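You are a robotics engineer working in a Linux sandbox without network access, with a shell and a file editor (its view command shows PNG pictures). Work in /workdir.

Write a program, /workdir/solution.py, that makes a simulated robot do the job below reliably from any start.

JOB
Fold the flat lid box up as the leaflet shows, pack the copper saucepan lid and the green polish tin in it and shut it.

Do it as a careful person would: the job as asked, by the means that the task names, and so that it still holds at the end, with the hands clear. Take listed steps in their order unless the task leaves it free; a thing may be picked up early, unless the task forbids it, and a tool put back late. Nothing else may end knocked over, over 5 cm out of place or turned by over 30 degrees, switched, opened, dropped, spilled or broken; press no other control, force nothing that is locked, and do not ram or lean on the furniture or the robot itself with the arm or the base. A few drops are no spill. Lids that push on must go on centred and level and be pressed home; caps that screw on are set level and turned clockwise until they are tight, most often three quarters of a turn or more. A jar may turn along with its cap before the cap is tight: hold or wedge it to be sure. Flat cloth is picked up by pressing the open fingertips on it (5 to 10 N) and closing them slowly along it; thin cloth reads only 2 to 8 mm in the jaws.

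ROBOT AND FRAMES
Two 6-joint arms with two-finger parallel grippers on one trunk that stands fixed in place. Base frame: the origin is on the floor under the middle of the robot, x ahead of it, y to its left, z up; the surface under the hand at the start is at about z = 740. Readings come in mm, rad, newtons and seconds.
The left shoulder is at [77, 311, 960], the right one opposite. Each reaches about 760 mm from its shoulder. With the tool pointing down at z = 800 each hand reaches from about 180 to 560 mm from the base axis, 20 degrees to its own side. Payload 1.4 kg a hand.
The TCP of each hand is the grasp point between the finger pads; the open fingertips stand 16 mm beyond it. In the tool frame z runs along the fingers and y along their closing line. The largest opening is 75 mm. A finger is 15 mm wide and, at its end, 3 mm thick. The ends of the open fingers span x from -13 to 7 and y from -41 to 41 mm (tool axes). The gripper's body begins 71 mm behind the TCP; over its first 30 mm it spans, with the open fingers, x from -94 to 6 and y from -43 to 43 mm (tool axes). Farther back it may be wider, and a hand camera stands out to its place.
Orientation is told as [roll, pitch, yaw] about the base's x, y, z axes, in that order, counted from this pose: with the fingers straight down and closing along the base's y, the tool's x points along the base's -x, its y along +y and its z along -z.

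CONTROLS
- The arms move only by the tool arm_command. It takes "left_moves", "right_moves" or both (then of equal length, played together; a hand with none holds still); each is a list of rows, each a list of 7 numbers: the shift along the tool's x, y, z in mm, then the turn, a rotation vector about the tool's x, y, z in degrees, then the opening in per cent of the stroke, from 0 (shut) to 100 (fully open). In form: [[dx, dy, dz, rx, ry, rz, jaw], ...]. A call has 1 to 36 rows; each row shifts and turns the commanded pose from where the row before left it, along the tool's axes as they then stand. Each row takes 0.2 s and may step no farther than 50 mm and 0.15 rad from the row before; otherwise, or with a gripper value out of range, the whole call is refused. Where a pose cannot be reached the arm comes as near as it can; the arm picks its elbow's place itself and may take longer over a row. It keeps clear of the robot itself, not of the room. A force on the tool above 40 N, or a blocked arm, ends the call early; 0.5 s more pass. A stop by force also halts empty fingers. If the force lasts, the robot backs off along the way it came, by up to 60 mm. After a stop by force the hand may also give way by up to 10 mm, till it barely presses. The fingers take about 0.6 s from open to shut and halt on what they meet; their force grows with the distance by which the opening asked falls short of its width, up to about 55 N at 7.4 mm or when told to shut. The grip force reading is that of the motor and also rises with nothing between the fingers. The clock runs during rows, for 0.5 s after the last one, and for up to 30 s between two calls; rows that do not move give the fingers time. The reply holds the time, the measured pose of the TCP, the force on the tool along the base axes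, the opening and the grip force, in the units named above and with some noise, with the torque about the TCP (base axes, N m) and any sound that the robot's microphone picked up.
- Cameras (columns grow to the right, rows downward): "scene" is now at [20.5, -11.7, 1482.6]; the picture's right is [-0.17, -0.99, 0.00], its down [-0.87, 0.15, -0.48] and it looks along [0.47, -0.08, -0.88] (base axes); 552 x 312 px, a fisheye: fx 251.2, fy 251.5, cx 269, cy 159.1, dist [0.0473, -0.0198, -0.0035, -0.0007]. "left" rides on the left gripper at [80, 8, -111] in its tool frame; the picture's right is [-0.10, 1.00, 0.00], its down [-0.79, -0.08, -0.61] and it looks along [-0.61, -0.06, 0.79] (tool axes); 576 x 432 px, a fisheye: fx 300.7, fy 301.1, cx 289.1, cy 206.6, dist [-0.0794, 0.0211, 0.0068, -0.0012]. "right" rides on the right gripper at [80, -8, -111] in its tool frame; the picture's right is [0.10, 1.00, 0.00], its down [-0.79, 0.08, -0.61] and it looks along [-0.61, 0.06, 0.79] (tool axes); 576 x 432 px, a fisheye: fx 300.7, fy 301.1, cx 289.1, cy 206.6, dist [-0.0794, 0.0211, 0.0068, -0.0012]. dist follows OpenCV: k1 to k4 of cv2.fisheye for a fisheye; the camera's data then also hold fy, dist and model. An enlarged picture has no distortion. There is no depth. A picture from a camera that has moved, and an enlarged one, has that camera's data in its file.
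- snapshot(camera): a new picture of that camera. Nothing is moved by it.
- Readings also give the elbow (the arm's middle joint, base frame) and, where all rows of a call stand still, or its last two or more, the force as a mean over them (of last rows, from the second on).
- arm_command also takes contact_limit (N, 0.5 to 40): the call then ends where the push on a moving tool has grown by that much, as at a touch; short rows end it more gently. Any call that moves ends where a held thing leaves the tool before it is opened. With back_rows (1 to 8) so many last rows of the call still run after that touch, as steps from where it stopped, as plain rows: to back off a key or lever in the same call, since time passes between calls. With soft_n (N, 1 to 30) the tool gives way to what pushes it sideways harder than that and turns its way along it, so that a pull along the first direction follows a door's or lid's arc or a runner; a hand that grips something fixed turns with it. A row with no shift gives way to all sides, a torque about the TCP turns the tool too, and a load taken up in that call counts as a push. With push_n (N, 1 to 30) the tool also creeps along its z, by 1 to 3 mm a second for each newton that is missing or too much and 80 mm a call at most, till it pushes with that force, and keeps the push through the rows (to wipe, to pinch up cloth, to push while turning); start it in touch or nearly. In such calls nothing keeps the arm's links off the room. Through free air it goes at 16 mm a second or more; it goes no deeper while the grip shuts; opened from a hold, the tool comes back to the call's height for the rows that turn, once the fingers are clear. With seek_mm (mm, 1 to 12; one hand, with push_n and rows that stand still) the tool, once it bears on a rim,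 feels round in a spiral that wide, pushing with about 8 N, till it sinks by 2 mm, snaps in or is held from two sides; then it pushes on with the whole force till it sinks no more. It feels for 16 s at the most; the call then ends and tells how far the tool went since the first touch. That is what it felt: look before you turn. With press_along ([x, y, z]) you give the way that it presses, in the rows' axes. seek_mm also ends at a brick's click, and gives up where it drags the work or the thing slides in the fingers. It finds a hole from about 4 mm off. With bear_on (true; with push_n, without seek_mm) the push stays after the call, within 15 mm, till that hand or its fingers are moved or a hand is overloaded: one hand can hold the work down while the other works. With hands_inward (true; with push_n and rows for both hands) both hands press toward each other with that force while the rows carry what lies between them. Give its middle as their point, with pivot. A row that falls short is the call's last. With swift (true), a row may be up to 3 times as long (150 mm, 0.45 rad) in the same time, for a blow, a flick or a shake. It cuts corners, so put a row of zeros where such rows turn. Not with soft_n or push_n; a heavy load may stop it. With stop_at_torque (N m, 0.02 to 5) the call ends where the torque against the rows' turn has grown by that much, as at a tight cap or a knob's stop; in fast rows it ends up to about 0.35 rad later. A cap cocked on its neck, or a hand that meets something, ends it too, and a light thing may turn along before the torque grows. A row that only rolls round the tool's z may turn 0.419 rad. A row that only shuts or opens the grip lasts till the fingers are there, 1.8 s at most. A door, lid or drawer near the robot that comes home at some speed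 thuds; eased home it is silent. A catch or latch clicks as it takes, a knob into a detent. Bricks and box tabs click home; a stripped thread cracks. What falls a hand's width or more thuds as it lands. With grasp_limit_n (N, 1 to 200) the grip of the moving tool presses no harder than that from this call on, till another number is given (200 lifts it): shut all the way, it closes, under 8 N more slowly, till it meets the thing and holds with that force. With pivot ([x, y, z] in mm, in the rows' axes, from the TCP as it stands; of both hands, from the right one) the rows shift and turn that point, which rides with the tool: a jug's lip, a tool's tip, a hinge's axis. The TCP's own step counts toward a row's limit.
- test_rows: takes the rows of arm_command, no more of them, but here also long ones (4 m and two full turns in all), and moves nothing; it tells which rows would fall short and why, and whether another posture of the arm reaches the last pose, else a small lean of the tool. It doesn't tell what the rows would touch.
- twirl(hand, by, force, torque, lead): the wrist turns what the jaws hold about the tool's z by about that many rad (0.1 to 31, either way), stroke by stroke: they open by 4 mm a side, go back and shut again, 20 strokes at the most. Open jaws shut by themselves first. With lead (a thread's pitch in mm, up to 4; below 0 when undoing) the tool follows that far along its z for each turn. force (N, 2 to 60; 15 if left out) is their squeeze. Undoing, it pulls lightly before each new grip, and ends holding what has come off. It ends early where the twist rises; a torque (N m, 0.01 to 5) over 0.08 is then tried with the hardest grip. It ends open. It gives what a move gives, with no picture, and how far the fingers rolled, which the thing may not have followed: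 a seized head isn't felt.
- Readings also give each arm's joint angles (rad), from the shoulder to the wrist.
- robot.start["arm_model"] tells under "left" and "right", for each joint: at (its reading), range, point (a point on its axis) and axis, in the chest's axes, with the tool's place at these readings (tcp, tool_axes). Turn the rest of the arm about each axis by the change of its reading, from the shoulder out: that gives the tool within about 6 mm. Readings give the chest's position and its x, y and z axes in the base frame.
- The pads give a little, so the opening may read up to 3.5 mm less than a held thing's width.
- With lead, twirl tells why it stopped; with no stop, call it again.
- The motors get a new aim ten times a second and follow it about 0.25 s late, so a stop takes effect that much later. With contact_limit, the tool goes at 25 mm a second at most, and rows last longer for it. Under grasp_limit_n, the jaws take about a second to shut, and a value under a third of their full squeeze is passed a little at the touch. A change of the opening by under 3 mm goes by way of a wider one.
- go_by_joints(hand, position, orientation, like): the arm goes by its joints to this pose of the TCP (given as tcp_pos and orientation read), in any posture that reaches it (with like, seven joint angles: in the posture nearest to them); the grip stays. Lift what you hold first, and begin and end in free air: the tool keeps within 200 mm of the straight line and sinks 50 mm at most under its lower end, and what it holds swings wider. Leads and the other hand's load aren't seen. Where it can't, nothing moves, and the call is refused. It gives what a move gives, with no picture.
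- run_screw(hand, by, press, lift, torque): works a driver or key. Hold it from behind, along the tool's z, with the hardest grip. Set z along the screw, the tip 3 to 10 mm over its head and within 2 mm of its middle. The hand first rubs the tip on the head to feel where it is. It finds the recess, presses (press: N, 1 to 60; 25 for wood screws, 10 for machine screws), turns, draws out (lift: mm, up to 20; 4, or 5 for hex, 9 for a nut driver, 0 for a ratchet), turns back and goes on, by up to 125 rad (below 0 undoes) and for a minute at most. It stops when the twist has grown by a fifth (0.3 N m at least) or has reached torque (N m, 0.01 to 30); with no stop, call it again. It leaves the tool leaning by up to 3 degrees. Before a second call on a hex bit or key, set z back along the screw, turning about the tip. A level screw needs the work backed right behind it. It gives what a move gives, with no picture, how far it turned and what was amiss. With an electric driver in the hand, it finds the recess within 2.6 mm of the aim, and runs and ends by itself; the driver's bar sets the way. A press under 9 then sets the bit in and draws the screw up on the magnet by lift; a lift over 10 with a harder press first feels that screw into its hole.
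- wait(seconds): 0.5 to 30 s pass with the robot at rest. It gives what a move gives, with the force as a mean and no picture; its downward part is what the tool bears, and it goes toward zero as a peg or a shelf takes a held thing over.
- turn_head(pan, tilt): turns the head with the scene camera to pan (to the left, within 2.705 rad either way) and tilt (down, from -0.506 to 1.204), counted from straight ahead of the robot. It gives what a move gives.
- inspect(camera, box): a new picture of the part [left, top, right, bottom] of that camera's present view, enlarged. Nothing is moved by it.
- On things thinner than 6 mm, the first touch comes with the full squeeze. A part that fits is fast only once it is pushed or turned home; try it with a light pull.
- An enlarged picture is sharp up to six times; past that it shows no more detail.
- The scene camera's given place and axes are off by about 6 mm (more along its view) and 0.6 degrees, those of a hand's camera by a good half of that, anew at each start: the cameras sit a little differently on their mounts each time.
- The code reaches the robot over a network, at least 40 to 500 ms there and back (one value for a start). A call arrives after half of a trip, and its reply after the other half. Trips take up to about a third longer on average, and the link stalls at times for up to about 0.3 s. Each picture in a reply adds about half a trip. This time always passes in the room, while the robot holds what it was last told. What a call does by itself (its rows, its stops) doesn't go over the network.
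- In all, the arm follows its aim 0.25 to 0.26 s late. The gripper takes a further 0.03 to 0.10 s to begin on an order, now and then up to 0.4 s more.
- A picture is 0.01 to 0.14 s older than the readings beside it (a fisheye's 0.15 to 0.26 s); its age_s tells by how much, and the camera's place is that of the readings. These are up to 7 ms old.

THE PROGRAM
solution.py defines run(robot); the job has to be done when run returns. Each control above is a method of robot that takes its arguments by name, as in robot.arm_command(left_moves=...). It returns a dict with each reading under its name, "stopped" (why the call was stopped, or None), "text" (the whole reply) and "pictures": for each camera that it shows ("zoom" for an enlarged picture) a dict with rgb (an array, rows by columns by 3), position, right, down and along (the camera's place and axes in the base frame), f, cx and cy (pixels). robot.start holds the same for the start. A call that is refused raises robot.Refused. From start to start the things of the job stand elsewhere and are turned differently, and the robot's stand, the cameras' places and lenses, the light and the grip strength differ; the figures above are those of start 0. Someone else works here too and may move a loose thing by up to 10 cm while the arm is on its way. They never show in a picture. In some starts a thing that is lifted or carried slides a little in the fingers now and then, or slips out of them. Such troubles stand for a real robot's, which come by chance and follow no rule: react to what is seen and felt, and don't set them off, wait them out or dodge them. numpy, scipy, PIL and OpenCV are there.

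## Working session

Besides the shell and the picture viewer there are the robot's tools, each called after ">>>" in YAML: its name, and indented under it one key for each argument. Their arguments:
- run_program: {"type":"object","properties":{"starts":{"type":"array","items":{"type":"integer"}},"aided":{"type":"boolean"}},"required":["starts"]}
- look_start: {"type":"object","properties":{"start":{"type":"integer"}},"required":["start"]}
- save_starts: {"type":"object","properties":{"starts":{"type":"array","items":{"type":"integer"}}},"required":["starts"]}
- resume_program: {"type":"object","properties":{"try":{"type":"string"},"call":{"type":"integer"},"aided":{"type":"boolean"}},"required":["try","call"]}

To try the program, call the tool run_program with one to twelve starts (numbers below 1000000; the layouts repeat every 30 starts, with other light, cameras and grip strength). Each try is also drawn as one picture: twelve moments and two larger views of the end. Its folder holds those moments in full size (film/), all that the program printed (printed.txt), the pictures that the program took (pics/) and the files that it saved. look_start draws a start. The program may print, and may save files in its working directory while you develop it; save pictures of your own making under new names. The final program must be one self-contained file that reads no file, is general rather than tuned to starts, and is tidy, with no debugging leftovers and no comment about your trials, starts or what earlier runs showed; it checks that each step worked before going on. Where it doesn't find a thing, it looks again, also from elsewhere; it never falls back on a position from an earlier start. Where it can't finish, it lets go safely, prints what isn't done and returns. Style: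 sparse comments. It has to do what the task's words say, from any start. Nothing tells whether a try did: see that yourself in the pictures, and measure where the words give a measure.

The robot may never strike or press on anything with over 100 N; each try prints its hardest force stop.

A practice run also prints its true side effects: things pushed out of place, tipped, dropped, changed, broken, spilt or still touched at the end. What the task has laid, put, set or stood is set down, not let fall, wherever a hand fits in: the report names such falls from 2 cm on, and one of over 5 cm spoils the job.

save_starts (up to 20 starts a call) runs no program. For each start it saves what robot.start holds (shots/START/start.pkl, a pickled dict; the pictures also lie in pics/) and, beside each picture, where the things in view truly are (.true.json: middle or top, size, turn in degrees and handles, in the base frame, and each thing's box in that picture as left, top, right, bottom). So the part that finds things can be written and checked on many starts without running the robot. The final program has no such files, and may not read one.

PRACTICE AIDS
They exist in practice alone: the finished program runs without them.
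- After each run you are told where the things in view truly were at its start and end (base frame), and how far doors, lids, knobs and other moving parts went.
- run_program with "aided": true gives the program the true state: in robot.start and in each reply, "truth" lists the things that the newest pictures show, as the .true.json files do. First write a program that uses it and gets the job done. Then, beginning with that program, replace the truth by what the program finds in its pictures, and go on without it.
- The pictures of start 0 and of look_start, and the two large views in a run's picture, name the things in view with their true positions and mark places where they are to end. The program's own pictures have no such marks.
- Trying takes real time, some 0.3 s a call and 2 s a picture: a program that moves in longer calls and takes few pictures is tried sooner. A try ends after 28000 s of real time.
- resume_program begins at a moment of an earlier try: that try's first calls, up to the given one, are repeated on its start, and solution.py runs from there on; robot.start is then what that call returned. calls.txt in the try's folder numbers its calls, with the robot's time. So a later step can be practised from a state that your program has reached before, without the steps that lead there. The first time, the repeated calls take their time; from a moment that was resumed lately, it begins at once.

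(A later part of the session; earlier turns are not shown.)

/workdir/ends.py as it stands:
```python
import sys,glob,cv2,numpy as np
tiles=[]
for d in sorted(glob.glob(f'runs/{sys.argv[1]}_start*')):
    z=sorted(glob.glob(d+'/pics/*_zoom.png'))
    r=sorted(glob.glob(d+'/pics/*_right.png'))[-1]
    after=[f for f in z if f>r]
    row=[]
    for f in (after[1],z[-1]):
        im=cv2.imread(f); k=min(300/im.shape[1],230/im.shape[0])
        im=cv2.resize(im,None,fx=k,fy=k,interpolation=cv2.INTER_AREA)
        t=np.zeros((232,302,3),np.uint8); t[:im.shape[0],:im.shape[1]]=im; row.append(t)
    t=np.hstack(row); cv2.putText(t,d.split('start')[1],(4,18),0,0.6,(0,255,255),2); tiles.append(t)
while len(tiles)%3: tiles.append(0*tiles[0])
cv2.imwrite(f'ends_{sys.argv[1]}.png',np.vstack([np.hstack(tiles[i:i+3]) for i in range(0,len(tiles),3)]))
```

>>> run_program:
  starts: [322,323,326,327,328,329,315,320,324,339,330,337]

```text
start 322: the program ran to its end; ended at 886 s after 448 calls; force stops 0; side effects: none; picture: runs/073_start322/film.png
truly, at the start (base frame, mm): flat lid box middle [360.0, 1.0, 741.0], turned 5.0 degrees; copper saucepan lid middle [578.0, 376.0, 755.0], turned 148.0 degrees; flat lid box inside top [360.0, 2.0, 743.0], turned 5.0 degrees; green polish tin middle [387.0, -323.0, 749.0], turned -176.0 degrees; flat lid box wall top middle [372.0, -144.0, 741.0], turned to -0.0 degrees (shut 90.0, open 0.0); flat lid box front wall middle [370.0, -113.0, 741.0], turned to -0.0 degrees (shut 90.0, open 0.0); flat lid box left front ear middle [241.0, -122.0, 741.0], turned to -0.0 degrees (shut 90.0, open 0.0); flat lid box inner wall middle [375.0, -174.0, 741.0], turned to -0.0 degrees (shut 90.0, open 0.0); flat lid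 box left side middle [231.0, -10.0, 741.0], turned to -0.0 degrees (shut 90.0, open 0.0); flat lid box lid flap middle [333.0, 327.0, 741.0], turned to 0.0 degrees (shut 90.0, open 0.0); flat lid box right front ear middle [498.0, -101.0, 741.0], turned to -0.0 degrees (shut 90.0, open 0.0); flat lid box right side middle [489.0, 11.0, 741.0], turned to 0.0 degrees (shut 90.0, open 0.0); flat lid box left back ear middle [222.0, 102.0, 741.0], turned to 0.0 degrees (shut 90.0, open 0.0); flat lid box back wall middle [351.0, 115.0, 741.0], turned to -0.0 degrees (shut 90.0, open 0.0); flat lid box lid middle [342.0, 223.0, 741.0], turned to 0.0 degrees (shut 90.0, open 0.0); flat lid box right back ear middle [480.0, 123.0, 741.0], turned to 0.0 degrees (shut 90.0, open 0.0)
truly, at the end (base frame, mm): flat lid box middle [396.0, 0.0, 741.0], turned 3.0 degrees; copper saucepan lid middle [428.0, 1.0, 758.0], turned 68.0 degrees
truly, parts that move: flat lid box wall top turns from 90 (shut) to 0 (open) degrees: -0 at the start, -0 to 97.5 on the way, 82.7 at the end; flat lid box front wall turns from 90 (shut) to 0 (open) degrees: -0 at the start, -0 to 90.5 on the way, 89.5 at the end; flat lid box left front ear turns from 90 (shut) to 0 (open) degrees: -0 at the start, -4.9 to 132 on the way, 89.6 at the end; flat lid box inner wall turns from 90 (shut) to 0 (open) degrees: -0 at the start, -0 to 109.3 on the way, 96.5 at the end; flat lid box left side turns from 90 (shut) to 0 (open) degrees: -0 at the start, -0 to 137.1 on the way, 89.4 at the end; flat lid box lid flap turns from 90 (shut) to 0 (open) degrees: 0 at the start, -19.2 to 136.9 on the way, 88.7 at the end; flat lid box right front ear turns from 90 (shut) to 0 (open) degrees: -0 at the start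, -3.5 to 131.3 on the way, 89.6 at the end; flat lid box right side turns from 90 (shut) to 0 (open) degrees: 0 at the start, 0 to 136.3 on the way, 89.4 at the end
The box is folded, packed and shut.

start 323: the program ran to its end; ended at 986 s after 493 calls; force stops 0; side effects: none; picture: runs/073_start323/film.png
truly, at the start (base frame, mm): flat lid box middle [483.0, 128.0, 741.0], turned -11.0 degrees; copper saucepan lid middle [396.0, 625.0, 755.0], turned -84.0 degrees; flat lid box inside top [483.0, 129.0, 743.0], turned -11.0 degrees; green polish tin middle [371.0, -277.0, 749.0], turned -165.0 degrees; flat lid box left front ear middle [335.0, 41.0, 741.0], turned to -0.0 degrees (shut 90.0, open 0.0); flat lid box inner wall middle [450.0, -45.0, 741.0], turned to -0.0 degrees (shut 90.0, open 0.0); flat lid box wall top middle [456.0, -15.0, 741.0], turned to -0.0 degrees (shut 90.0, open 0.0); flat lid box front wall middle [461.0, 15.0, 741.0], turned to -0.0 degrees (shut 90.0, open 0.0); flat lid box left side middle [356.0, 152.0, 741.0], turned to 0.0 degrees (shut 90.0, open 0.0); flat lid box left lid wing middle [408.0, 373.0, 741.0], turned to 0.0 degrees (shut 90.0, open 0.0); flat lid box left back ear middle [377.0, 262.0, 741.0], turned to 0.0 degrees (shut 90.0, open 0.0); flat lid box right front ear middle [588.0, -7.0, 741.0], turned to -0.0 degrees (shut 90.0, open 0.0); flat lid box lid flap middle [543.0, 450.0, 741.0], turned to 0.0 degrees (shut 90.0, open 0.0); flat lid box back wall middle [504.0, 240.0, 741.0], turned to -0.0 degrees (shut 90.0, open 0.0); flat lid box right side middle [610.0, 104.0, 741.0], turned to 0.0 degrees (shut 90.0, open 0.0); flat lid box lid middle [524.0, 347.0, 741.0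], turned to 0.0 degrees (shut 90.0, open 0.0)
truly, at the end (base frame, mm): flat lid box middle [386.0, -31.0, 741.0], turned 3.0 degrees; copper saucepan lid middle [416.0, -28.0, 758.0], turned 178.0 degrees; flat lid box inside top [386.0, -29.0, 743.0], turned 3.0 degrees; green polish tin middle [327.0, -45.0, 752.0], turned -154.0 degrees
truly, parts that move: flat lid box left front ear turns from 90 (shut) to 0 (open) degrees: -0 at the start, -5 to 132.7 on the way, 89.6 at the end; flat lid box inner wall turns from 90 (shut) to 0 (open) degrees: -0 at the start, -0 to 109.2 on the way, 94.7 at the end; flat lid box wall top turns from 90 (shut) to 0 (open) degrees: -0 at the start, -0 to 98 on the way, 84.5 at the end; flat lid box front wall turns from 90 (shut) to 0 (open) degrees: -0 at the start, -0 to 90.5 on the way, 89.5 at the end; flat lid box left side turns from 90 (shut) to 0 (open) degrees: 0 at the start, 0 to 137.1 on the way, 90.4 at the end; flat lid box left lid wing turns from 90 (shut) to 0 (open) degrees: 0 at the start, -0.2 to 154.1 on the way, 89.1 at the end; flat lid box left back ear turns from 90 (shut) to 0 (open) degrees: 0 at the start, -4.9 to 168.6 on the way, 92.1 at the end; flat lid box right front ear turns from 90 (shut) to 0 (open) degrees: -0 at the start, -5.9 to 135 on the way, 89.6 at the end
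The box is folded, packed and shut.

start 326: the program ran to its end; ended at 946 s after 482 calls; force stops 0; side effects: none; picture: runs/073_start326/film.png
truly, at the start (base frame, mm): flat lid box middle [456.0, -29.0, 741.0], turned -6.0 degrees; copper saucepan lid middle [444.0, 472.0, 755.0], turned -147.0 degrees; flat lid box inside top [456.0, -28.0, 743.0], turned -6.0 degrees; green polish tin middle [592.0, -218.0, 749.0], turned 67.0 degrees; flat lid box left lid wing middle [363.0, 209.0, 741.0], turned to 0.0 degrees (shut 90.0, open 0.0); flat lid box left back ear middle [340.0, 97.0, 741.0], turned to 0.0 degrees (shut 90.0, open 0.0); flat lid box left side middle [328.0, -15.0, 741.0], turned to 0.0 degrees (shut 90.0, open 0.0); flat lid box lid middle [480.0, 193.0, 741.0], turned to 0.0 degrees (shut 90.0, open 0.0); flat lid box back wall middle [468.0, 84.0, 741.0], turned to -0.0 degrees (shut 90.0, open 0.0); flat lid box lid flap middle [492.0, 296.0, 741.0], turned to 0.0 degrees (shut 90.0, open 0.0); flat lid box inner wall middle [437.0, -204.0, 741.0], turned to -0.0 degrees (shut 90.0, open 0.0); flat lid box left front ear middle [315.0, -127.0, 741.0], turned to -0.0 degrees (shut 90.0, open 0.0); flat lid box wall top middle [440.0, -174.0, 741.0], turned to -0.0 degrees (shut 90.0, open 0.0); flat lid box right lid wing middle [598.0, 183.0, 741.0], turned to 0.0 degrees (shut 90.0, open 0.0); flat lid box right back ear middle [596.0, 68.0, 741.0], turned to 0.0 degrees (shut 90.0, open 0.0); flat lid box front wall middle [444.0, -143.0, 741.0], turned to -0.0 degrees (shut 90.0, open 0.0)
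truly, at the end (base frame, mm): flat lid box middle [364.0, -40.0, 741.0], turned -12.0 degrees; copper saucepan lid middle [392.0, -44.0, 758.0], turned 116.0 degrees; flat lid box inside top [364.0, -38.0, 743.0], turned -12.0 degrees; flat lid box wall top middle [346.0, -121.0, 797.0], turned to 83.8 degrees (shut 90.0, open 0.0)
truly, parts that move: flat lid box left lid wing turns from 90 (shut) to 0 (open) degrees: 0 at the start, -0.6 to 153 on the way, 88.4 at the end; flat lid box left back ear turns from 90 (shut) to 0 (open) degrees: 0 at the start, -3.4 to 167.4 on the way, 89.5 at the end; flat lid box left side turns from 90 (shut) to 0 (open) degrees: 0 at the start, 0 to 136.2 on the way, 89.4 at the end; flat lid box lid turns from 90 (shut) to 0 (open) degrees: 0 at the start, -1 to 91.4 on the way, 91.1 at the end; flat lid box back wall turns from 90 (shut) to 0 (open) degrees: -0 at the start, -2.4 to 90.4 on the way, 87.6 at the end; flat lid box lid flap turns from 90 (shut) to 0 (open) degrees: 0 at the start, -20.7 to 137.1 on the way, 88.5 at the end; flat lid box inner wall turns from 90 (shut) to 0 (open) degrees: -0 at the start, -0 to 105.3 on the way, 95.4 at the end; flat lid box left front ear turns from 90 (shut) to 0 (open) degrees: -0 at the start, -3.4 to 134.9 on the way, 89.6 at the end
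Backing off from "sides up": the right hand holds 0.0 mm.
Backing off from "saucepan lid packed": the left hand holds 0.0 mm.
The box is folded, packed and shut.

start 327: the program ran to its end; ended at 841 s after 457 calls; force stops 0; side effects: none; picture: runs/073_start327/film.png
truly, at the start (base frame, mm): flat lid box middle [475.0, -92.0, 741.0], turned 33.0 degrees; copper saucepan lid middle [475.0, 375.0, 755.0], turned -99.0 degrees; flat lid box inside top [474.0, -90.0, 743.0], turned 33.0 degrees; green polish tin middle [580.0, -361.0, 749.0], turned -69.0 degrees; flat lid box left side middle [366.0, -162.0, 741.0], turned to 0.0 degrees (shut 90.0, open 0.0); flat lid box left back ear middle [305.0, -67.0, 741.0], turned to 0.0 degrees (shut 90.0, open 0.0); flat lid box left front ear middle [427.0, -256.0, 741.0], turned to -0.0 degrees (shut 90.0, open 0.0); flat lid box left lid wing middle [252.0, 35.0, 741.0], turned to 0.0 degrees (shut 90.0, open 0.0); flat lid box back wall middle [413.0, 4.0, 741.0], turned to -0.0 degrees (shut 90.0, open 0.0); flat lid box front wall middle [537.0, -188.0, 741.0], turned to -0.0 degrees (shut 90.0, open 0.0); flat lid box lid middle [354.0, 96.0, 741.0], turned to -0.0 degrees (shut 90.0, open 0.0); flat lid box wall top middle [553.0, -214.0, 741.0], turned to -0.0 degrees (shut 90.0, open 0.0); flat lid box lid flap middle [297.0, 184.0, 741.0], turned to 0.0 degrees (shut 90.0, open 0.0); flat lid box inner wall middle [570.0, -239.0, 741.0], turned to -0.0 degrees (shut 90.0, open 0.0); flat lid box right lid wing middle [452.0, 163.0, 741.0], turned to 0.0 degrees (shut 90.0, open 0.0); flat lid box right side middle [583.0, -22.0, 741.0], turned to 0.0 degrees (shut 90.0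, open 0.0)
truly, at the end (base frame, mm): flat lid box middle [367.0, -12.0, 741.0], turned -5.0 degrees; copper saucepan lid middle [396.0, -14.0, 758.0], turned -175.0 degrees; flat lid box inside top [367.0, -10.0, 743.0], turned -5.0 degrees
truly, parts that move: flat lid box left side turns from 90 (shut) to 0 (open) degrees: 0 at the start, 0 to 138 on the way, 89.5 at the end; flat lid box left back ear turns from 90 (shut) to 0 (open) degrees: 0 at the start, -6.7 to 168.8 on the way, 92 at the end; flat lid box left front ear turns from 90 (shut) to 0 (open) degrees: -0 at the start, -6.8 to 130.9 on the way, 89.6 at the end; flat lid box left lid wing turns from 90 (shut) to 0 (open) degrees: 0 at the start, 0 to 156.5 on the way, 88.6 at the end; flat lid box back wall turns from 90 (shut) to 0 (open) degrees: -0 at the start, -2.5 to 90.5 on the way, 88 at the end; flat lid box front wall turns from 90 (shut) to 0 (open) degrees: -0 at the start, -0 to 90.7 on the way, 89.5 at the end; flat lid box lid turns from 90 (shut) to 0 (open) degrees: -0 at the start, -1.1 to 92.2 on the way, 91.7 at the end; flat lid box wall top turns from 90 (shut) to 0 (open) degrees: -0 at the start, -0 to 98.4 on the way, 83.7 at the end
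The box is folded, packed and shut.

start 328: the program ran to its end; ended at 896 s after 468 calls; force stops 0; side effects: none; picture: runs/073_start328/film.png
truly, at the start (base frame, mm): flat lid box middle [505.0, -107.0, 741.0], turned 21.0 degrees; copper saucepan lid middle [415.0, 317.0, 755.0], turned -73.0 degrees; flat lid box inside top [504.0, -106.0, 743.0], turned 21.0 degrees; green polish tin middle [433.0, -440.0, 749.0], turned 29.0 degrees; flat lid box left front ear middle [426.0, -259.0, 741.0], turned to -0.0 degrees (shut 90.0, open 0.0); flat lid box left side middle [385.0, -154.0, 741.0], turned to 0.0 degrees (shut 90.0, open 0.0); flat lid box front wall middle [547.0, -214.0, 741.0], turned to -0.0 degrees (shut 90.0, open 0.0); flat lid box wall top middle [558.0, -242.0, 741.0], turned to -0.0 degrees (shut 90.0, open 0.0); flat lid box inner wall middle [569.0, -271.0, 741.0], turned to -0.0 degrees (shut 90.0, open 0.0); flat lid box left back ear middle [344.0, -49.0, 741.0], turned to 0.0 degrees (shut 90.0, open 0.0); flat lid box lid flap middle [386.0, 198.0, 741.0], turned to 0.0 degrees (shut 90.0, open 0.0); flat lid box back wall middle [463.0, -1.0, 741.0], turned to -0.0 degrees (shut 90.0, open 0.0); flat lid box right front ear middle [666.0, -165.0, 741.0], turned to -0.0 degrees (shut 90.0, open 0.0); flat lid box right side middle [625.0, -60.0, 741.0], turned to 0.0 degrees (shut 90.0, open 0.0); flat lid box left lid wing middle [312.0, 61.0, 741.0], turned to 0.0 degrees (shut 90.0, open 0.0); flat lid box right lid wing middle [533.0, 147.0, 741.0], turned to 0.0 degrees (shut 90.0, open 0.0)
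truly, at the end (base frame, mm): flat lid box middle [360.0, -50.0, 741.0], turned -1.0 degrees; copper saucepan lid middle [389.0, -53.0, 758.0], turned -146.0 degrees; flat lid box inside top [360.0, -49.0, 743.0], turned -1.0 degrees; flat lid box left front ear middle [287.0, -133.0, 769.0], turned to 89.6 degrees (shut 90.0, open 0.0); flat lid box wall top middle [359.0, -134.0, 797.0], turned to 84.7 degrees (shut 90.0, open 0.0)
truly, parts that move: flat lid box left front ear turns from 90 (shut) to 0 (open) degrees: -0 at the start, -2.9 to 134.7 on the way, 89.6 at the end; flat lid box left side turns from 90 (shut) to 0 (open) degrees: 0 at the start, 0 to 136 on the way, 89.7 at the end; flat lid box front wall turns from 90 (shut) to 0 (open) degrees: -0 at the start, -0 to 90.6 on the way, 89.5 at the end; flat lid box wall top turns from 90 (shut) to 0 (open) degrees: -0 at the start, -0 to 97.4 on the way, 84.7 at the end; flat lid box inner wall turns from 90 (shut) to 0 (open) degrees: -0 at the start, -0 to 109.3 on the way, 94.6 at the end; flat lid box left back ear turns from 90 (shut) to 0 (open) degrees: 0 at the start, -2.9 to 168.8 on the way, 96.3 at the end; flat lid box lid flap turns from 90 (shut) to 0 (open) degrees: 0 at the start, -24.5 to 136.1 on the way, 88.6 at the end; flat lid box back wall turns from 90 (shut) to 0 (open) degrees: -0 at the start, -2.5 to 90.6 on the way, 90.6 at the end
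The box is folded, packed and shut.

start 329: the program ran to its end; ended at 885 s after 445 calls; force stops 0; side effects: none; picture: runs/073_start329/film.png
truly, at the start (base frame, mm): flat lid box middle [417.0, -74.0, 741.0], turned -6.0 degrees; copper saucepan lid middle [493.0, 387.0, 755.0], turned -112.0 degrees; flat lid box inside top [417.0, -73.0, 743.0], turned -6.0 degrees; green polish tin middle [474.0, -357.0, 749.0], turned -135.0 degrees; flat lid box lid flap middle [451.0, 252.0, 741.0], turned to 0.0 degrees (shut 90.0, open 0.0); flat lid box left lid wing middle [323.0, 163.0, 741.0], turned to 0.0 degrees (shut 90.0, open 0.0); flat lid box inner wall middle [399.0, -249.0, 741.0], turned to -0.0 degrees (shut 90.0, open 0.0); flat lid box wall top middle [402.0, -219.0, 741.0], turned to -0.0 degrees (shut 90.0, open 0.0); flat lid box lid middle [440.0, 148.0, 741.0], turned to 0.0 degrees (shut 90.0, open 0.0); flat lid box front wall middle [405.0, -188.0, 741.0], turned to -0.0 degrees (shut 90.0, open 0.0); flat lid box left front ear middle [277.0, -173.0, 741.0], turned to -0.0 degrees (shut 90.0, open 0.0)
truly, at the end (base frame, mm): flat lid box middle [370.0, -25.0, 741.0], turned 9.0 degrees; copper saucepan lid middle [399.0, -20.0, 758.0], turned -175.0 degrees; flat lid box inside top [370.0, -23.0, 743.0], turned 9.0 degrees
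truly, parts that move: flat lid box lid flap turns from 90 (shut) to 0 (open) degrees: 0 at the start, -20.6 to 136.1 on the way, 87.5 at the end; flat lid box left lid wing turns from 90 (shut) to 0 (open) degrees: 0 at the start, 0 to 155.4 on the way, 88.9 at the end; flat lid box inner wall turns from 90 (shut) to 0 (open) degrees: -0 at the start, -0 to 109 on the way, 94.9 at the end; flat lid box wall top turns from 90 (shut) to 0 (open) degrees: -0 at the start, -0 to 97.5 on the way, 84.4 at the end; flat lid box lid turns from 90 (shut) to 0 (open) degrees: 0 at the start, -1.1 to 93.6 on the way, 92.3 at the end; flat lid box front wall turns from 90 (shut) to 0 (open) degrees: -0 at the start, -0 to 90.5 on the way, 89.5 at the end; flat lid box left front ear turns from 90 (shut) to 0 (open) degrees: -0 at the start, -0 to 130.2 on the way, 89.6 at the end; flat lid box back wall turns from 90 (shut) to 0 (open) degrees: -0 at the start, -2.5 to 89.6 on the way, 87.9 at the end
The box is folded, packed and shut.

start 315: the program ran to its end; ended at 895 s after 473 calls; force stops 0; side effects: none; picture: runs/073_start315/film.png
truly, at the start (base frame, mm): flat lid box middle [471.0, -157.0, 741.0], turned -17.0 degrees; copper saucepan lid middle [429.0, 416.0, 755.0], turned -58.0 degrees; flat lid box inside top [472.0, -155.0, 743.0], turned -17.0 degrees; green polish tin middle [554.0, -455.0, 749.0], turned 112.0 degrees; flat lid box left front ear middle [315.0, -226.0, 741.0], turned to -0.0 degrees (shut 90.0, open 0.0); flat lid box left side middle [348.0, -119.0, 741.0], turned to 0.0 degrees (shut 90.0, open 0.0); flat lid box front wall middle [437.0, -266.0, 741.0], turned to -0.0 degrees (shut 90.0, open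 0.0); flat lid box wall top middle [428.0, -296.0, 741.0], turned to -0.0 degrees (shut 90.0, open 0.0); flat lid box inner wall middle [419.0, -325.0, 741.0], turned to -0.0 degrees (shut 90.0, open 0.0); flat lid box left back ear middle [381.0, -11.0, 741.0], turned to 0.0 degrees (shut 90.0, open 0.0); flat lid box right front ear middle [561.0, -303.0, 741.0], turned to -0.0 degrees (shut 90.0, open 0.0); flat lid box back wall middle [505.0, -48.0, 741.0], turned to -0.0 degrees (shut 90.0, open 0.0); flat lid box right side middle [595.0, -195.0, 741.0], turned to 0.0 degrees (shut 90.0, open 0.0); flat lid box right back ear middle [628.0, -87.0, 741.0], turned to 0.0 degrees (shut 90.0, open 0.0); flat lid box left lid wing middle [425.0, 95.0, 741.0], turned to 0.0 degrees (shut 90.0, open 0.0); flat lid box lid middle [537.0, 56.0, 741.0], turned to 0.0 degrees (shut 90.0, open 0.0)
truly, at the end (base frame, mm): flat lid box middle [400.0, -6.0, 741.0], turned 4.0 degrees; copper saucepan lid middle [428.0, -3.0, 758.0], turned -133.0 degrees; flat lid box inside top [399.0, -5.0, 743.0], turned 4.0 degrees
truly, parts that move: flat lid box left front ear turns from 90 (shut) to 0 (open) degrees: -0 at the start, -6 to 132.5 on the way, 89.6 at the end; flat lid box left side turns from 90 (shut) to 0 (open) degrees: 0 at the start, 0 to 137.6 on the way, 89.5 at the end; flat lid box front wall turns from 90 (shut) to 0 (open) degrees: -0 at the start, -0 to 90.6 on the way, 89.5 at the end; flat lid box wall top turns from 90 (shut) to 0 (open) degrees: -0 at the start, -0 to 97.4 on the way, 85.4 at the end; flat lid box inner wall turns from 90 (shut) to 0 (open) degrees: -0 at the start, -0 to 104.5 on the way, 93.8 at the end; flat lid box left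 back ear turns from 90 (shut) to 0 (open) degrees: 0 at the start, -6 to 166.8 on the way, 89.8 at the end; flat lid box right front ear turns from 90 (shut) to 0 (open) degrees: -0 at the start, -2.6 to 133.3 on the way, 89.6 at the end; flat lid box back wall turns from 90 (shut) to 0 (open) degrees: -0 at the start, -2.4 to 90.4 on the way, 87.7 at the end
The box is folded, packed and shut.

start 320: the program ran to its end; ended at 945 s after 505 calls; force stops 0; side effects: none; picture: runs/073_start320/film.png
truly, at the start (base frame, mm): flat lid box middle [486.0, 41.0, 741.0], turned 18.0 degrees; copper saucepan lid middle [503.0, 495.0, 755.0], turned 114.0 degrees; flat lid box inside top [485.0, 42.0, 743.0], turned 18.0 degrees; green polish tin middle [505.0, -271.0, 749.0], turned -50.0 degrees; flat lid box left front ear middle [397.0, -106.0, 741.0], turned to -0.0 degrees (shut 90.0, open 0.0); flat lid box left side middle [363.0, 2.0, 741.0], turned to 0.0 degrees (shut 90.0, open 0.0); flat lid box left lid wing middle [304.0, 221.0, 741.0], turned to 0.0 degrees (shut 90.0, open 0.0); flat lid box lid middle [418.0, 254.0, 741.0], turned to -0.0 degrees (shut 90.0, open 0.0); flat lid box left back ear middle [329.0, 109.0, 741.0], turned to 0.0 degrees (shut 90.0, open 0.0); flat lid box front wall middle [520.0, -68.0, 741.0], turned to -0.0 degrees (shut 90.0, open 0.0); flat lid box lid flap middle [387.0, 353.0, 741.0], turned to 0.0 degrees (shut 90.0, open 0.0); flat lid box wall top middle [530.0, -98.0, 741.0], turned to -0.0 degrees (shut 90.0, open 0.0); flat lid box back wall middle [451.0, 150.0, 741.0], turned to -0.0 degrees (shut 90.0, open 0.0); flat lid box inner wall middle [539.0, -127.0, 741.0], turned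 to -0.0 degrees (shut 90.0, open 0.0); flat lid box right lid wing middle [530.0, 293.0, 741.0], turned to 0.0 degrees (shut 90.0, open 0.0); flat lid box right back ear middle [575.0, 187.0, 741.0], turned to 0.0 degrees (shut 90.0, open 0.0)
truly, at the end (base frame, mm): flat lid box middle [393.0, -12.0, 741.0], turned 5.0 degrees; copper saucepan lid middle [424.0, -10.0, 758.0], turned 27.0 degrees; flat lid box inside top [393.0, -11.0, 743.0], turned 5.0 degrees
truly, parts that move: flat lid box left front ear turns from 90 (shut) to 0 (open) degrees: -0 at the start, -1.3 to 131.5 on the way, 89.6 at the end; flat lid box left side turns from 90 (shut) to 0 (open) degrees: 0 at the start, 0 to 134.9 on the way, 90.3 at the end; flat lid box left lid wing turns from 90 (shut) to 0 (open) degrees: 0 at the start, -0.3 to 151.5 on the way, 88.2 at the end; flat lid box lid turns from 90 (shut) to 0 (open) degrees: -0 at the start, -1 to 91.9 on the way, 91.9 at the end; flat lid box left back ear turns from 90 (shut) to 0 (open) degrees: 0 at the start, -1.3 to 168.1 on the way, 89.8 at the end; flat lid box front wall turns from 90 (shut) to 0 (open) degrees: -0 at the start, -0 to 90.7 on the way, 89.5 at the end; flat lid box lid flap turns from 90 (shut) to 0 (open) degrees: 0 at the start, -21.7 to 136.6 on the way, 87.8 at the end; flat lid box wall top turns from 90 (shut) to 0 (open) degrees: -0 at the start, -0 to 98.5 on the way, 83.3 at the end
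The box is folded, packed and shut.

start 324: the program ran to its end; ended at 914 s after 473 calls; force stops 0; side effects: none; picture: runs/073_start324/film.png
truly, at the start (base frame, mm): flat lid box middle [505.0, -10.0, 741.0], turned 29.0 degrees; copper saucepan lid middle [604.0, 366.0, 755.0], turned 104.0 degrees; flat lid box inside top [505.0, -9.0, 743.0], turned 29.0 degrees; green polish tin middle [466.0, -371.0, 749.0], turned 124.0 degrees; flat lid box left front ear middle [446.0, -171.0, 741.0], turned to -0.0 degrees (shut 90.0, open 0.0); flat lid box left side middle [392.0, -72.0, 741.0], turned to 0.0 degrees (shut 90.0, open 0.0); flat lid box left back ear middle [338.0, 27.0, 741.0], turned to 0.0 degrees (shut 90.0, open 0.0); flat lid box front wall middle [560.0, -110.0, 741.0], turned to -0.0 degrees (shut 90.0, open 0.0); flat lid box wall top middle [575.0, -137.0, 741.0], turned to -0.0 degrees (shut 90.0, open 0.0); flat lid box inner wall middle [590.0, -164.0, 741.0], turned to -0.0 degrees (shut 90.0, open 0.0); flat lid box lid flap middle [348.0, 277.0, 741.0], turned to 0.0 degrees (shut 90.0, open 0.0); flat lid box back wall middle [451.0, 90.0, 741.0], turned to -0.0 degrees (shut 90.0, open 0.0); flat lid box left lid wing middle [293.0, 132.0, 741.0], turned to 0.0 degrees (shut 90.0, open 0.0); flat lid box right front ear middle [673.0, -47.0, 741.0], turned to -0.0 degrees (shut 90.0, open 0.0); flat lid box lid middle [398.0, 186.0, 741.0], turned to -0.0 degrees (shut 90.0, open 0.0); flat lid box right side middle [619.0, 52.0, 741.0], turned to 0.0 degrees (shut 90.0, open 0.0)
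truly, at the end (base frame, mm): flat lid box middle [399.0, -28.0, 741.0], turned 15.0 degrees; copper saucepan lid middle [428.0, -20.0, 758.0], turned 41.0 degrees; flat lid box inside top [399.0, -27.0, 743.0], turned 15.0 degrees
truly, parts that move: flat lid box left front ear turns from 90 (shut) to 0 (open) degrees: -0 at the start, -3.6 to 132.4 on the way, 89.6 at the end; flat lid box left side turns from 90 (shut) to 0 (open) degrees: 0 at the start, 0 to 136.4 on the way, 89.3 at the end; flat lid box left back ear turns from 90 (shut) to 0 (open) degrees: 0 at the start, -3.6 to 167.5 on the way, 90 at the end; flat lid box front wall turns from 90 (shut) to 0 (open) degrees: -0 at the start, -0 to 90.7 on the way, 89.5 at the end; flat lid box wall top turns from 90 (shut) to 0 (open) degrees: -0 at the start, -0 to 98.3 on the way, 83.3 at the end; flat lid box inner wall turns from 90 (shut) to 0 (open) degrees: -0 at the start, -0 to 109.8 on the way, 95.9 at the end; flat lid box lid flap turns from 90 (shut) to 0 (open) degrees: 0 at the start, -21 to 139.2 on the way, 88.4 at the end; flat lid box back wall turns from 90 (shut) to 0 (open) degrees: -0 at the start, -2.4 to 90.4 on the way, 90.4 at the end
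The box is folded, packed and shut.

start 339: the program ran to its end; ended at 997 s after 462 calls; force stops 0; side effects: none; picture: runs/073_start339/film.png
truly, at the start (base frame, mm): flat lid box middle [509.0, 12.0, 741.0], turned 28.0 degrees; copper saucepan lid middle [724.0, 340.0, 755.0], turned -136.0 degrees; flat lid box inside top [508.0, 13.0, 743.0], turned 28.0 degrees; green polish tin middle [601.0, -287.0, 749.0], turned 64.0 degrees; flat lid box lid flap middle [358.0, 302.0, 741.0], turned to 0.0 degrees (shut 90.0, open 0.0); flat lid box right lid wing middle [509.0, 267.0, 741.0], turned to 0.0 degrees (shut 90.0, open 0.0); flat lid box lid middle [406.0, 210.0, 741.0], turned to -0.0 degrees (shut 90.0, open 0.0); flat lid box left lid wing middle [299.0, 158.0, 741.0], turned to 0.0 degrees (shut 90.0, open 0.0); flat lid box left front ear middle [447.0, -148.0, 741.0], turned to -0.0 degrees (shut 90.0, open 0.0)
truly, at the end (base frame, mm): flat lid box middle [391.0, 1.0, 741.0], turned 4.0 degrees; copper saucepan lid middle [419.0, 9.0, 758.0], turned 143.0 degrees; flat lid box inside top [391.0, 3.0, 743.0], turned 4.0 degrees; green polish tin middle [330.0, -13.0, 752.0], turned 84.0 degrees
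truly, parts that move: flat lid box lid flap turns from 90 (shut) to 0 (open) degrees: 0 at the start, -21.3 to 140 on the way, 88.1 at the end; flat lid box right lid wing turns from 90 (shut) to 0 (open) degrees: 0 at the start, 0 to 155.4 on the way, 89.3 at the end; flat lid box lid turns from 90 (shut) to 0 (open) degrees: -0 at the start, -1.1 to 91.6 on the way, 91.6 at the end; flat lid box left lid wing turns from 90 (shut) to 0 (open) degrees: 0 at the start, 0 to 154.2 on the way, 88.4 at the end; flat lid box left front ear turns from 90 (shut) to 0 (open) degrees: -0 at the start, -0.2 to 132.3 on the way, 89.6 at the end; flat lid box back wall turns from 90 (shut) to 0 (open) degrees: -0 at the start, -2.5 to 90.4 on the way, 87.7 at the end; flat lid box left back ear turns from 90 (shut) to 0 (open) degrees: 0 at the start, -0.2 to 167.3 on the way, 90 at the end; flat lid box right back ear turns from 90 (shut) to 0 (open) degrees: 0 at the start, -3.9 to 169.5 on the way, 93.1 at the end
The box is folded, packed and shut.

start 330: the program ran to its end; ended at 869 s after 435 calls; force stops 1, the hardest at 40 N; side effects: none; picture: runs/073_start330/film.png
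truly, at the start (base frame, mm): flat lid box middle [452.0, -106.0, 741.0], turned 11.0 degrees; copper saucepan lid middle [599.0, 430.0, 755.0], turned -57.0 degrees; flat lid box inside top [452.0, -104.0, 743.0], turned 11.0 degrees; green polish tin middle [643.0, -286.0, 749.0], turned -33.0 degrees; flat lid box lid flap middle [387.0, 215.0, 741.0], turned to 0.0 degrees (shut 90.0, open 0.0); flat lid box left front ear middle [348.0, -242.0, 741.0], turned to -0.0 degrees (shut 90.0, open 0.0); flat lid box inner wall middle [487.0, -278.0, 741.0], turned to -0.0 degrees (shut 90.0, open 0.0); flat lid box wall top middle [481.0, -248.0, 741.0], turned to -0.0 degrees (shut 90.0, open 0.0); flat lid box front wall middle [475.0, -218.0, 741.0], turned to -0.0 degrees (shut 90.0, open 0.0); flat lid box left lid wing middle [291.0, 93.0, 741.0], turned to 0.0 degrees (shut 90.0, open 0.0); flat lid box lid middle [408.0, 113.0, 741.0], turned to 0.0 degrees (shut 90.0, open 0.0)
truly, at the end (base frame, mm): flat lid box middle [371.0, -18.0, 741.0], turned -3.0 degrees; copper saucepan lid middle [402.0, -20.0, 758.0], turned -143.0 degrees; flat lid box inside top [372.0, -17.0, 743.0], turned -3.0 degrees
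truly, parts that move: flat lid box lid flap turns from 90 (shut) to 0 (open) degrees: 0 at the start, -21 to 137.2 on the way, 89 at the end; flat lid box left front ear turns from 90 (shut) to 0 (open) degrees: -0 at the start, -7 to 131.4 on the way, 89.6 at the end; flat lid box inner wall turns from 90 (shut) to 0 (open) degrees: -0 at the start, -0 to 109.7 on the way, 96.9 at the end; flat lid box wall top turns from 90 (shut) to 0 (open) degrees: -0 at the start, -0 to 96 on the way, 82.2 at the end; flat lid box front wall turns from 90 (shut) to 0 (open) degrees: -0 at the start, -0 to 90.5 on the way, 89.5 at the end; flat lid box left lid wing turns from 90 (shut) to 0 (open) degrees: 0 at the start, -0.4 to 152.1 on the way, 88.1 at the end; flat lid box lid turns from 90 (shut) to 0 (open) degrees: 0 at the start, -1.1 to 90.8 on the way, 90.5 at the end; flat lid box back wall turns from 90 (shut) to 0 (open) degrees: -0 at the start, -2.5 to 90.5 on the way, 87.7 at the end
Backing off from "front wall up and rolled over": stopped in row 2 (right hand): the force on the tool passed its limit at 40 N (the readings are from after the stop); the commanded pose is now the measured one.
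The box is folded, packed and shut.

start 337: the program ran to its end; ended at 878 s after 462 calls; force stops 0; side effects: none; picture: runs/073_start337/film.png
truly, at the start (base frame, mm): flat lid box middle [410.0, 31.0, 741.0], turned -24.0 degrees; copper saucepan lid middle [441.0, 558.0, 755.0], turned 12.0 degrees; flat lid box inside top [411.0, 33.0, 743.0], turned -24.0 degrees; green polish tin middle [308.0, -210.0, 749.0], turned 103.0 degrees; flat lid box front wall middle [364.0, -73.0, 741.0], turned to -0.0 degrees (shut 90.0, open 0.0); flat lid box wall top middle [351.0, -101.0, 741.0], turned to -0.0 degrees (shut 90.0, open 0.0); flat lid box inner wall middle [339.0, -129.0, 741.0], turned to -0.0 degrees (shut 90.0, open 0.0); flat lid box left back ear middle [338.0, 186.0, 741.0], turned to 0.0 degrees (shut 90.0, open 0.0); flat lid box left lid wing middle [394.0, 287.0, 741.0], turned to 0.0 degrees (shut 90.0, open 0.0); flat lid box left front ear middle [247.0, -19.0, 741.0], turned to -0.0 degrees (shut 90.0, open 0.0); flat lid box left side middle [292.0, 84.0, 741.0], turned to 0.0 degrees (shut 90.0, open 0.0); flat lid box right front ear middle [482.0, -124.0, 741.0], turned to -0.0 degrees (shut 90.0, open 0.0); flat lid box back wall middle [457.0, 136.0, 741.0], turned to -0.0 degrees (shut 90.0, open 0.0); flat lid box lid middle [501.0, 235.0, 741.0], turned to 0.0 degrees (shut 90.0, open 0.0); flat lid box right side middle [528.0, -21.0, 741.0], turned to 0.0 degrees (shut 90.0, open 0.0); flat lid box lid flap middle [544.0, 331.0, 741.0], turned to 0.0 degrees (shut 90.0, open 0.0)
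truly, at the end (base frame, mm): flat lid box middle [354.0, -43.0, 741.0], turned 5.0 degrees; copper saucepan lid middle [382.0, -40.0, 758.0], turned -78.0 degrees; flat lid box inside top [354.0, -41.0, 743.0], turned 5.0 degrees; green polish tin middle [294.0, -61.0, 752.0], turned 113.0 degrees; flat lid box left front ear middle [288.0, -132.0, 769.0], turned to 89.6 degrees (shut 90.0, open 0.0); flat lid box wall top middle [360.0, -126.0, 797.0], turned to 84.1 degrees (shut 90.0, open 0.0)
truly, parts that move: flat lid box front wall turns from 90 (shut) to 0 (open) degrees: -0 at the start, -0 to 90.6 on the way, 89.5 at the end; flat lid box wall top turns from 90 (shut) to 0 (open) degrees: -0 at the start, -0 to 97.2 on the way, 84.1 at the end; flat lid box inner wall turns from 90 (shut) to 0 (open) degrees: -0 at the start, -0 to 108.2 on the way, 95.1 at the end; flat lid box left back ear turns from 90 (shut) to 0 (open) degrees: 0 at the start, -15.5 to 168.6 on the way, 89.7 at the end; flat lid box left lid wing turns from 90 (shut) to 0 (open) degrees: 0 at the start, -0.2 to 152.3 on the way, 88.1 at the end; flat lid box left front ear turns from 90 (shut) to 0 (open) degrees: -0 at the start, -15.6 to 131.7 on the way, 89.6 at the end; flat lid box left side turns from 90 (shut) to 0 (open) degrees: 0 at the start, 0 to 142.1 on the way, 89.5 at the end; flat lid box right front ear turns from 90 (shut) to 0 (open) degrees: -0 at the start, -10 to 134.1 on the way, 89.6 at the end
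Backing off from "sides up": the right hand holds 0.0 mm.
The box is folded, packed and shut.
```

```bash
cd /workdir && python3 ends.py 073; cmp solution.py old/final_072.py && echo same; grep -n -i "truth\|aided\|say(\|mark(\|open(\|imwrite\|start [0-9]" solution.py; grep -v "^[0-9]* [0-9.]* s [a-z_]*$" runs/072_start309/calls.txt runs/072_start316/calls.txt runs/073_start326/calls.txt runs/073_start337/calls.txt | head -20
```

```text
same
```

View /workdir/ends_073.png

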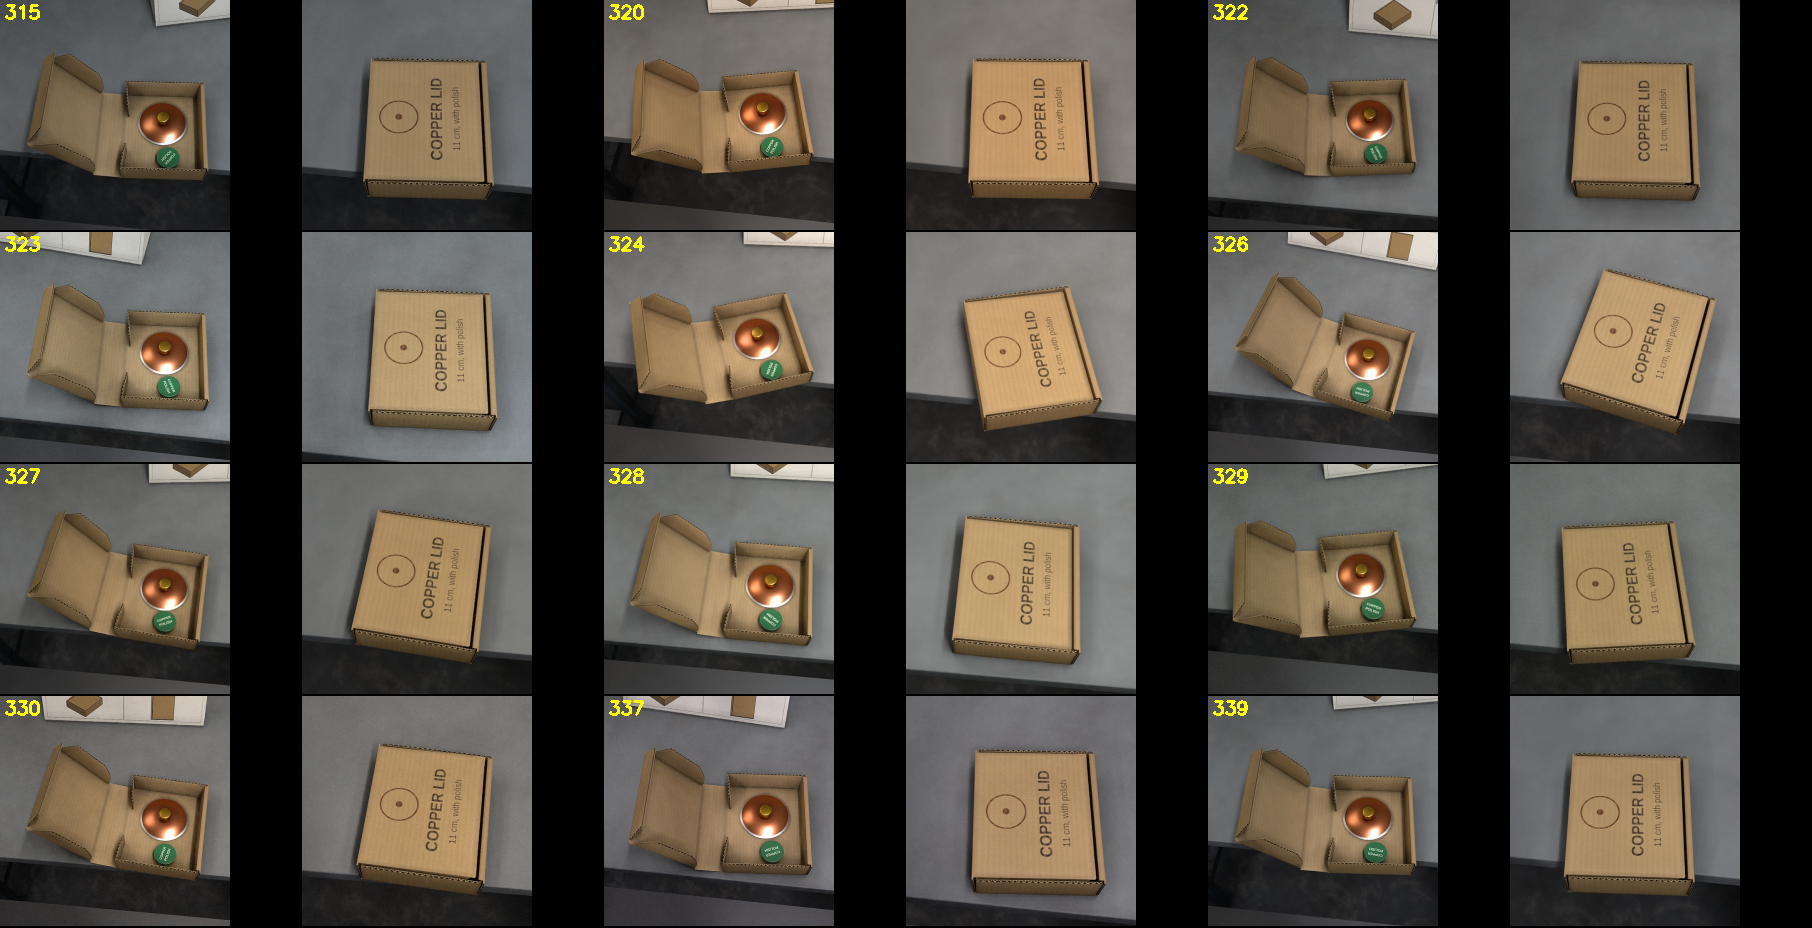

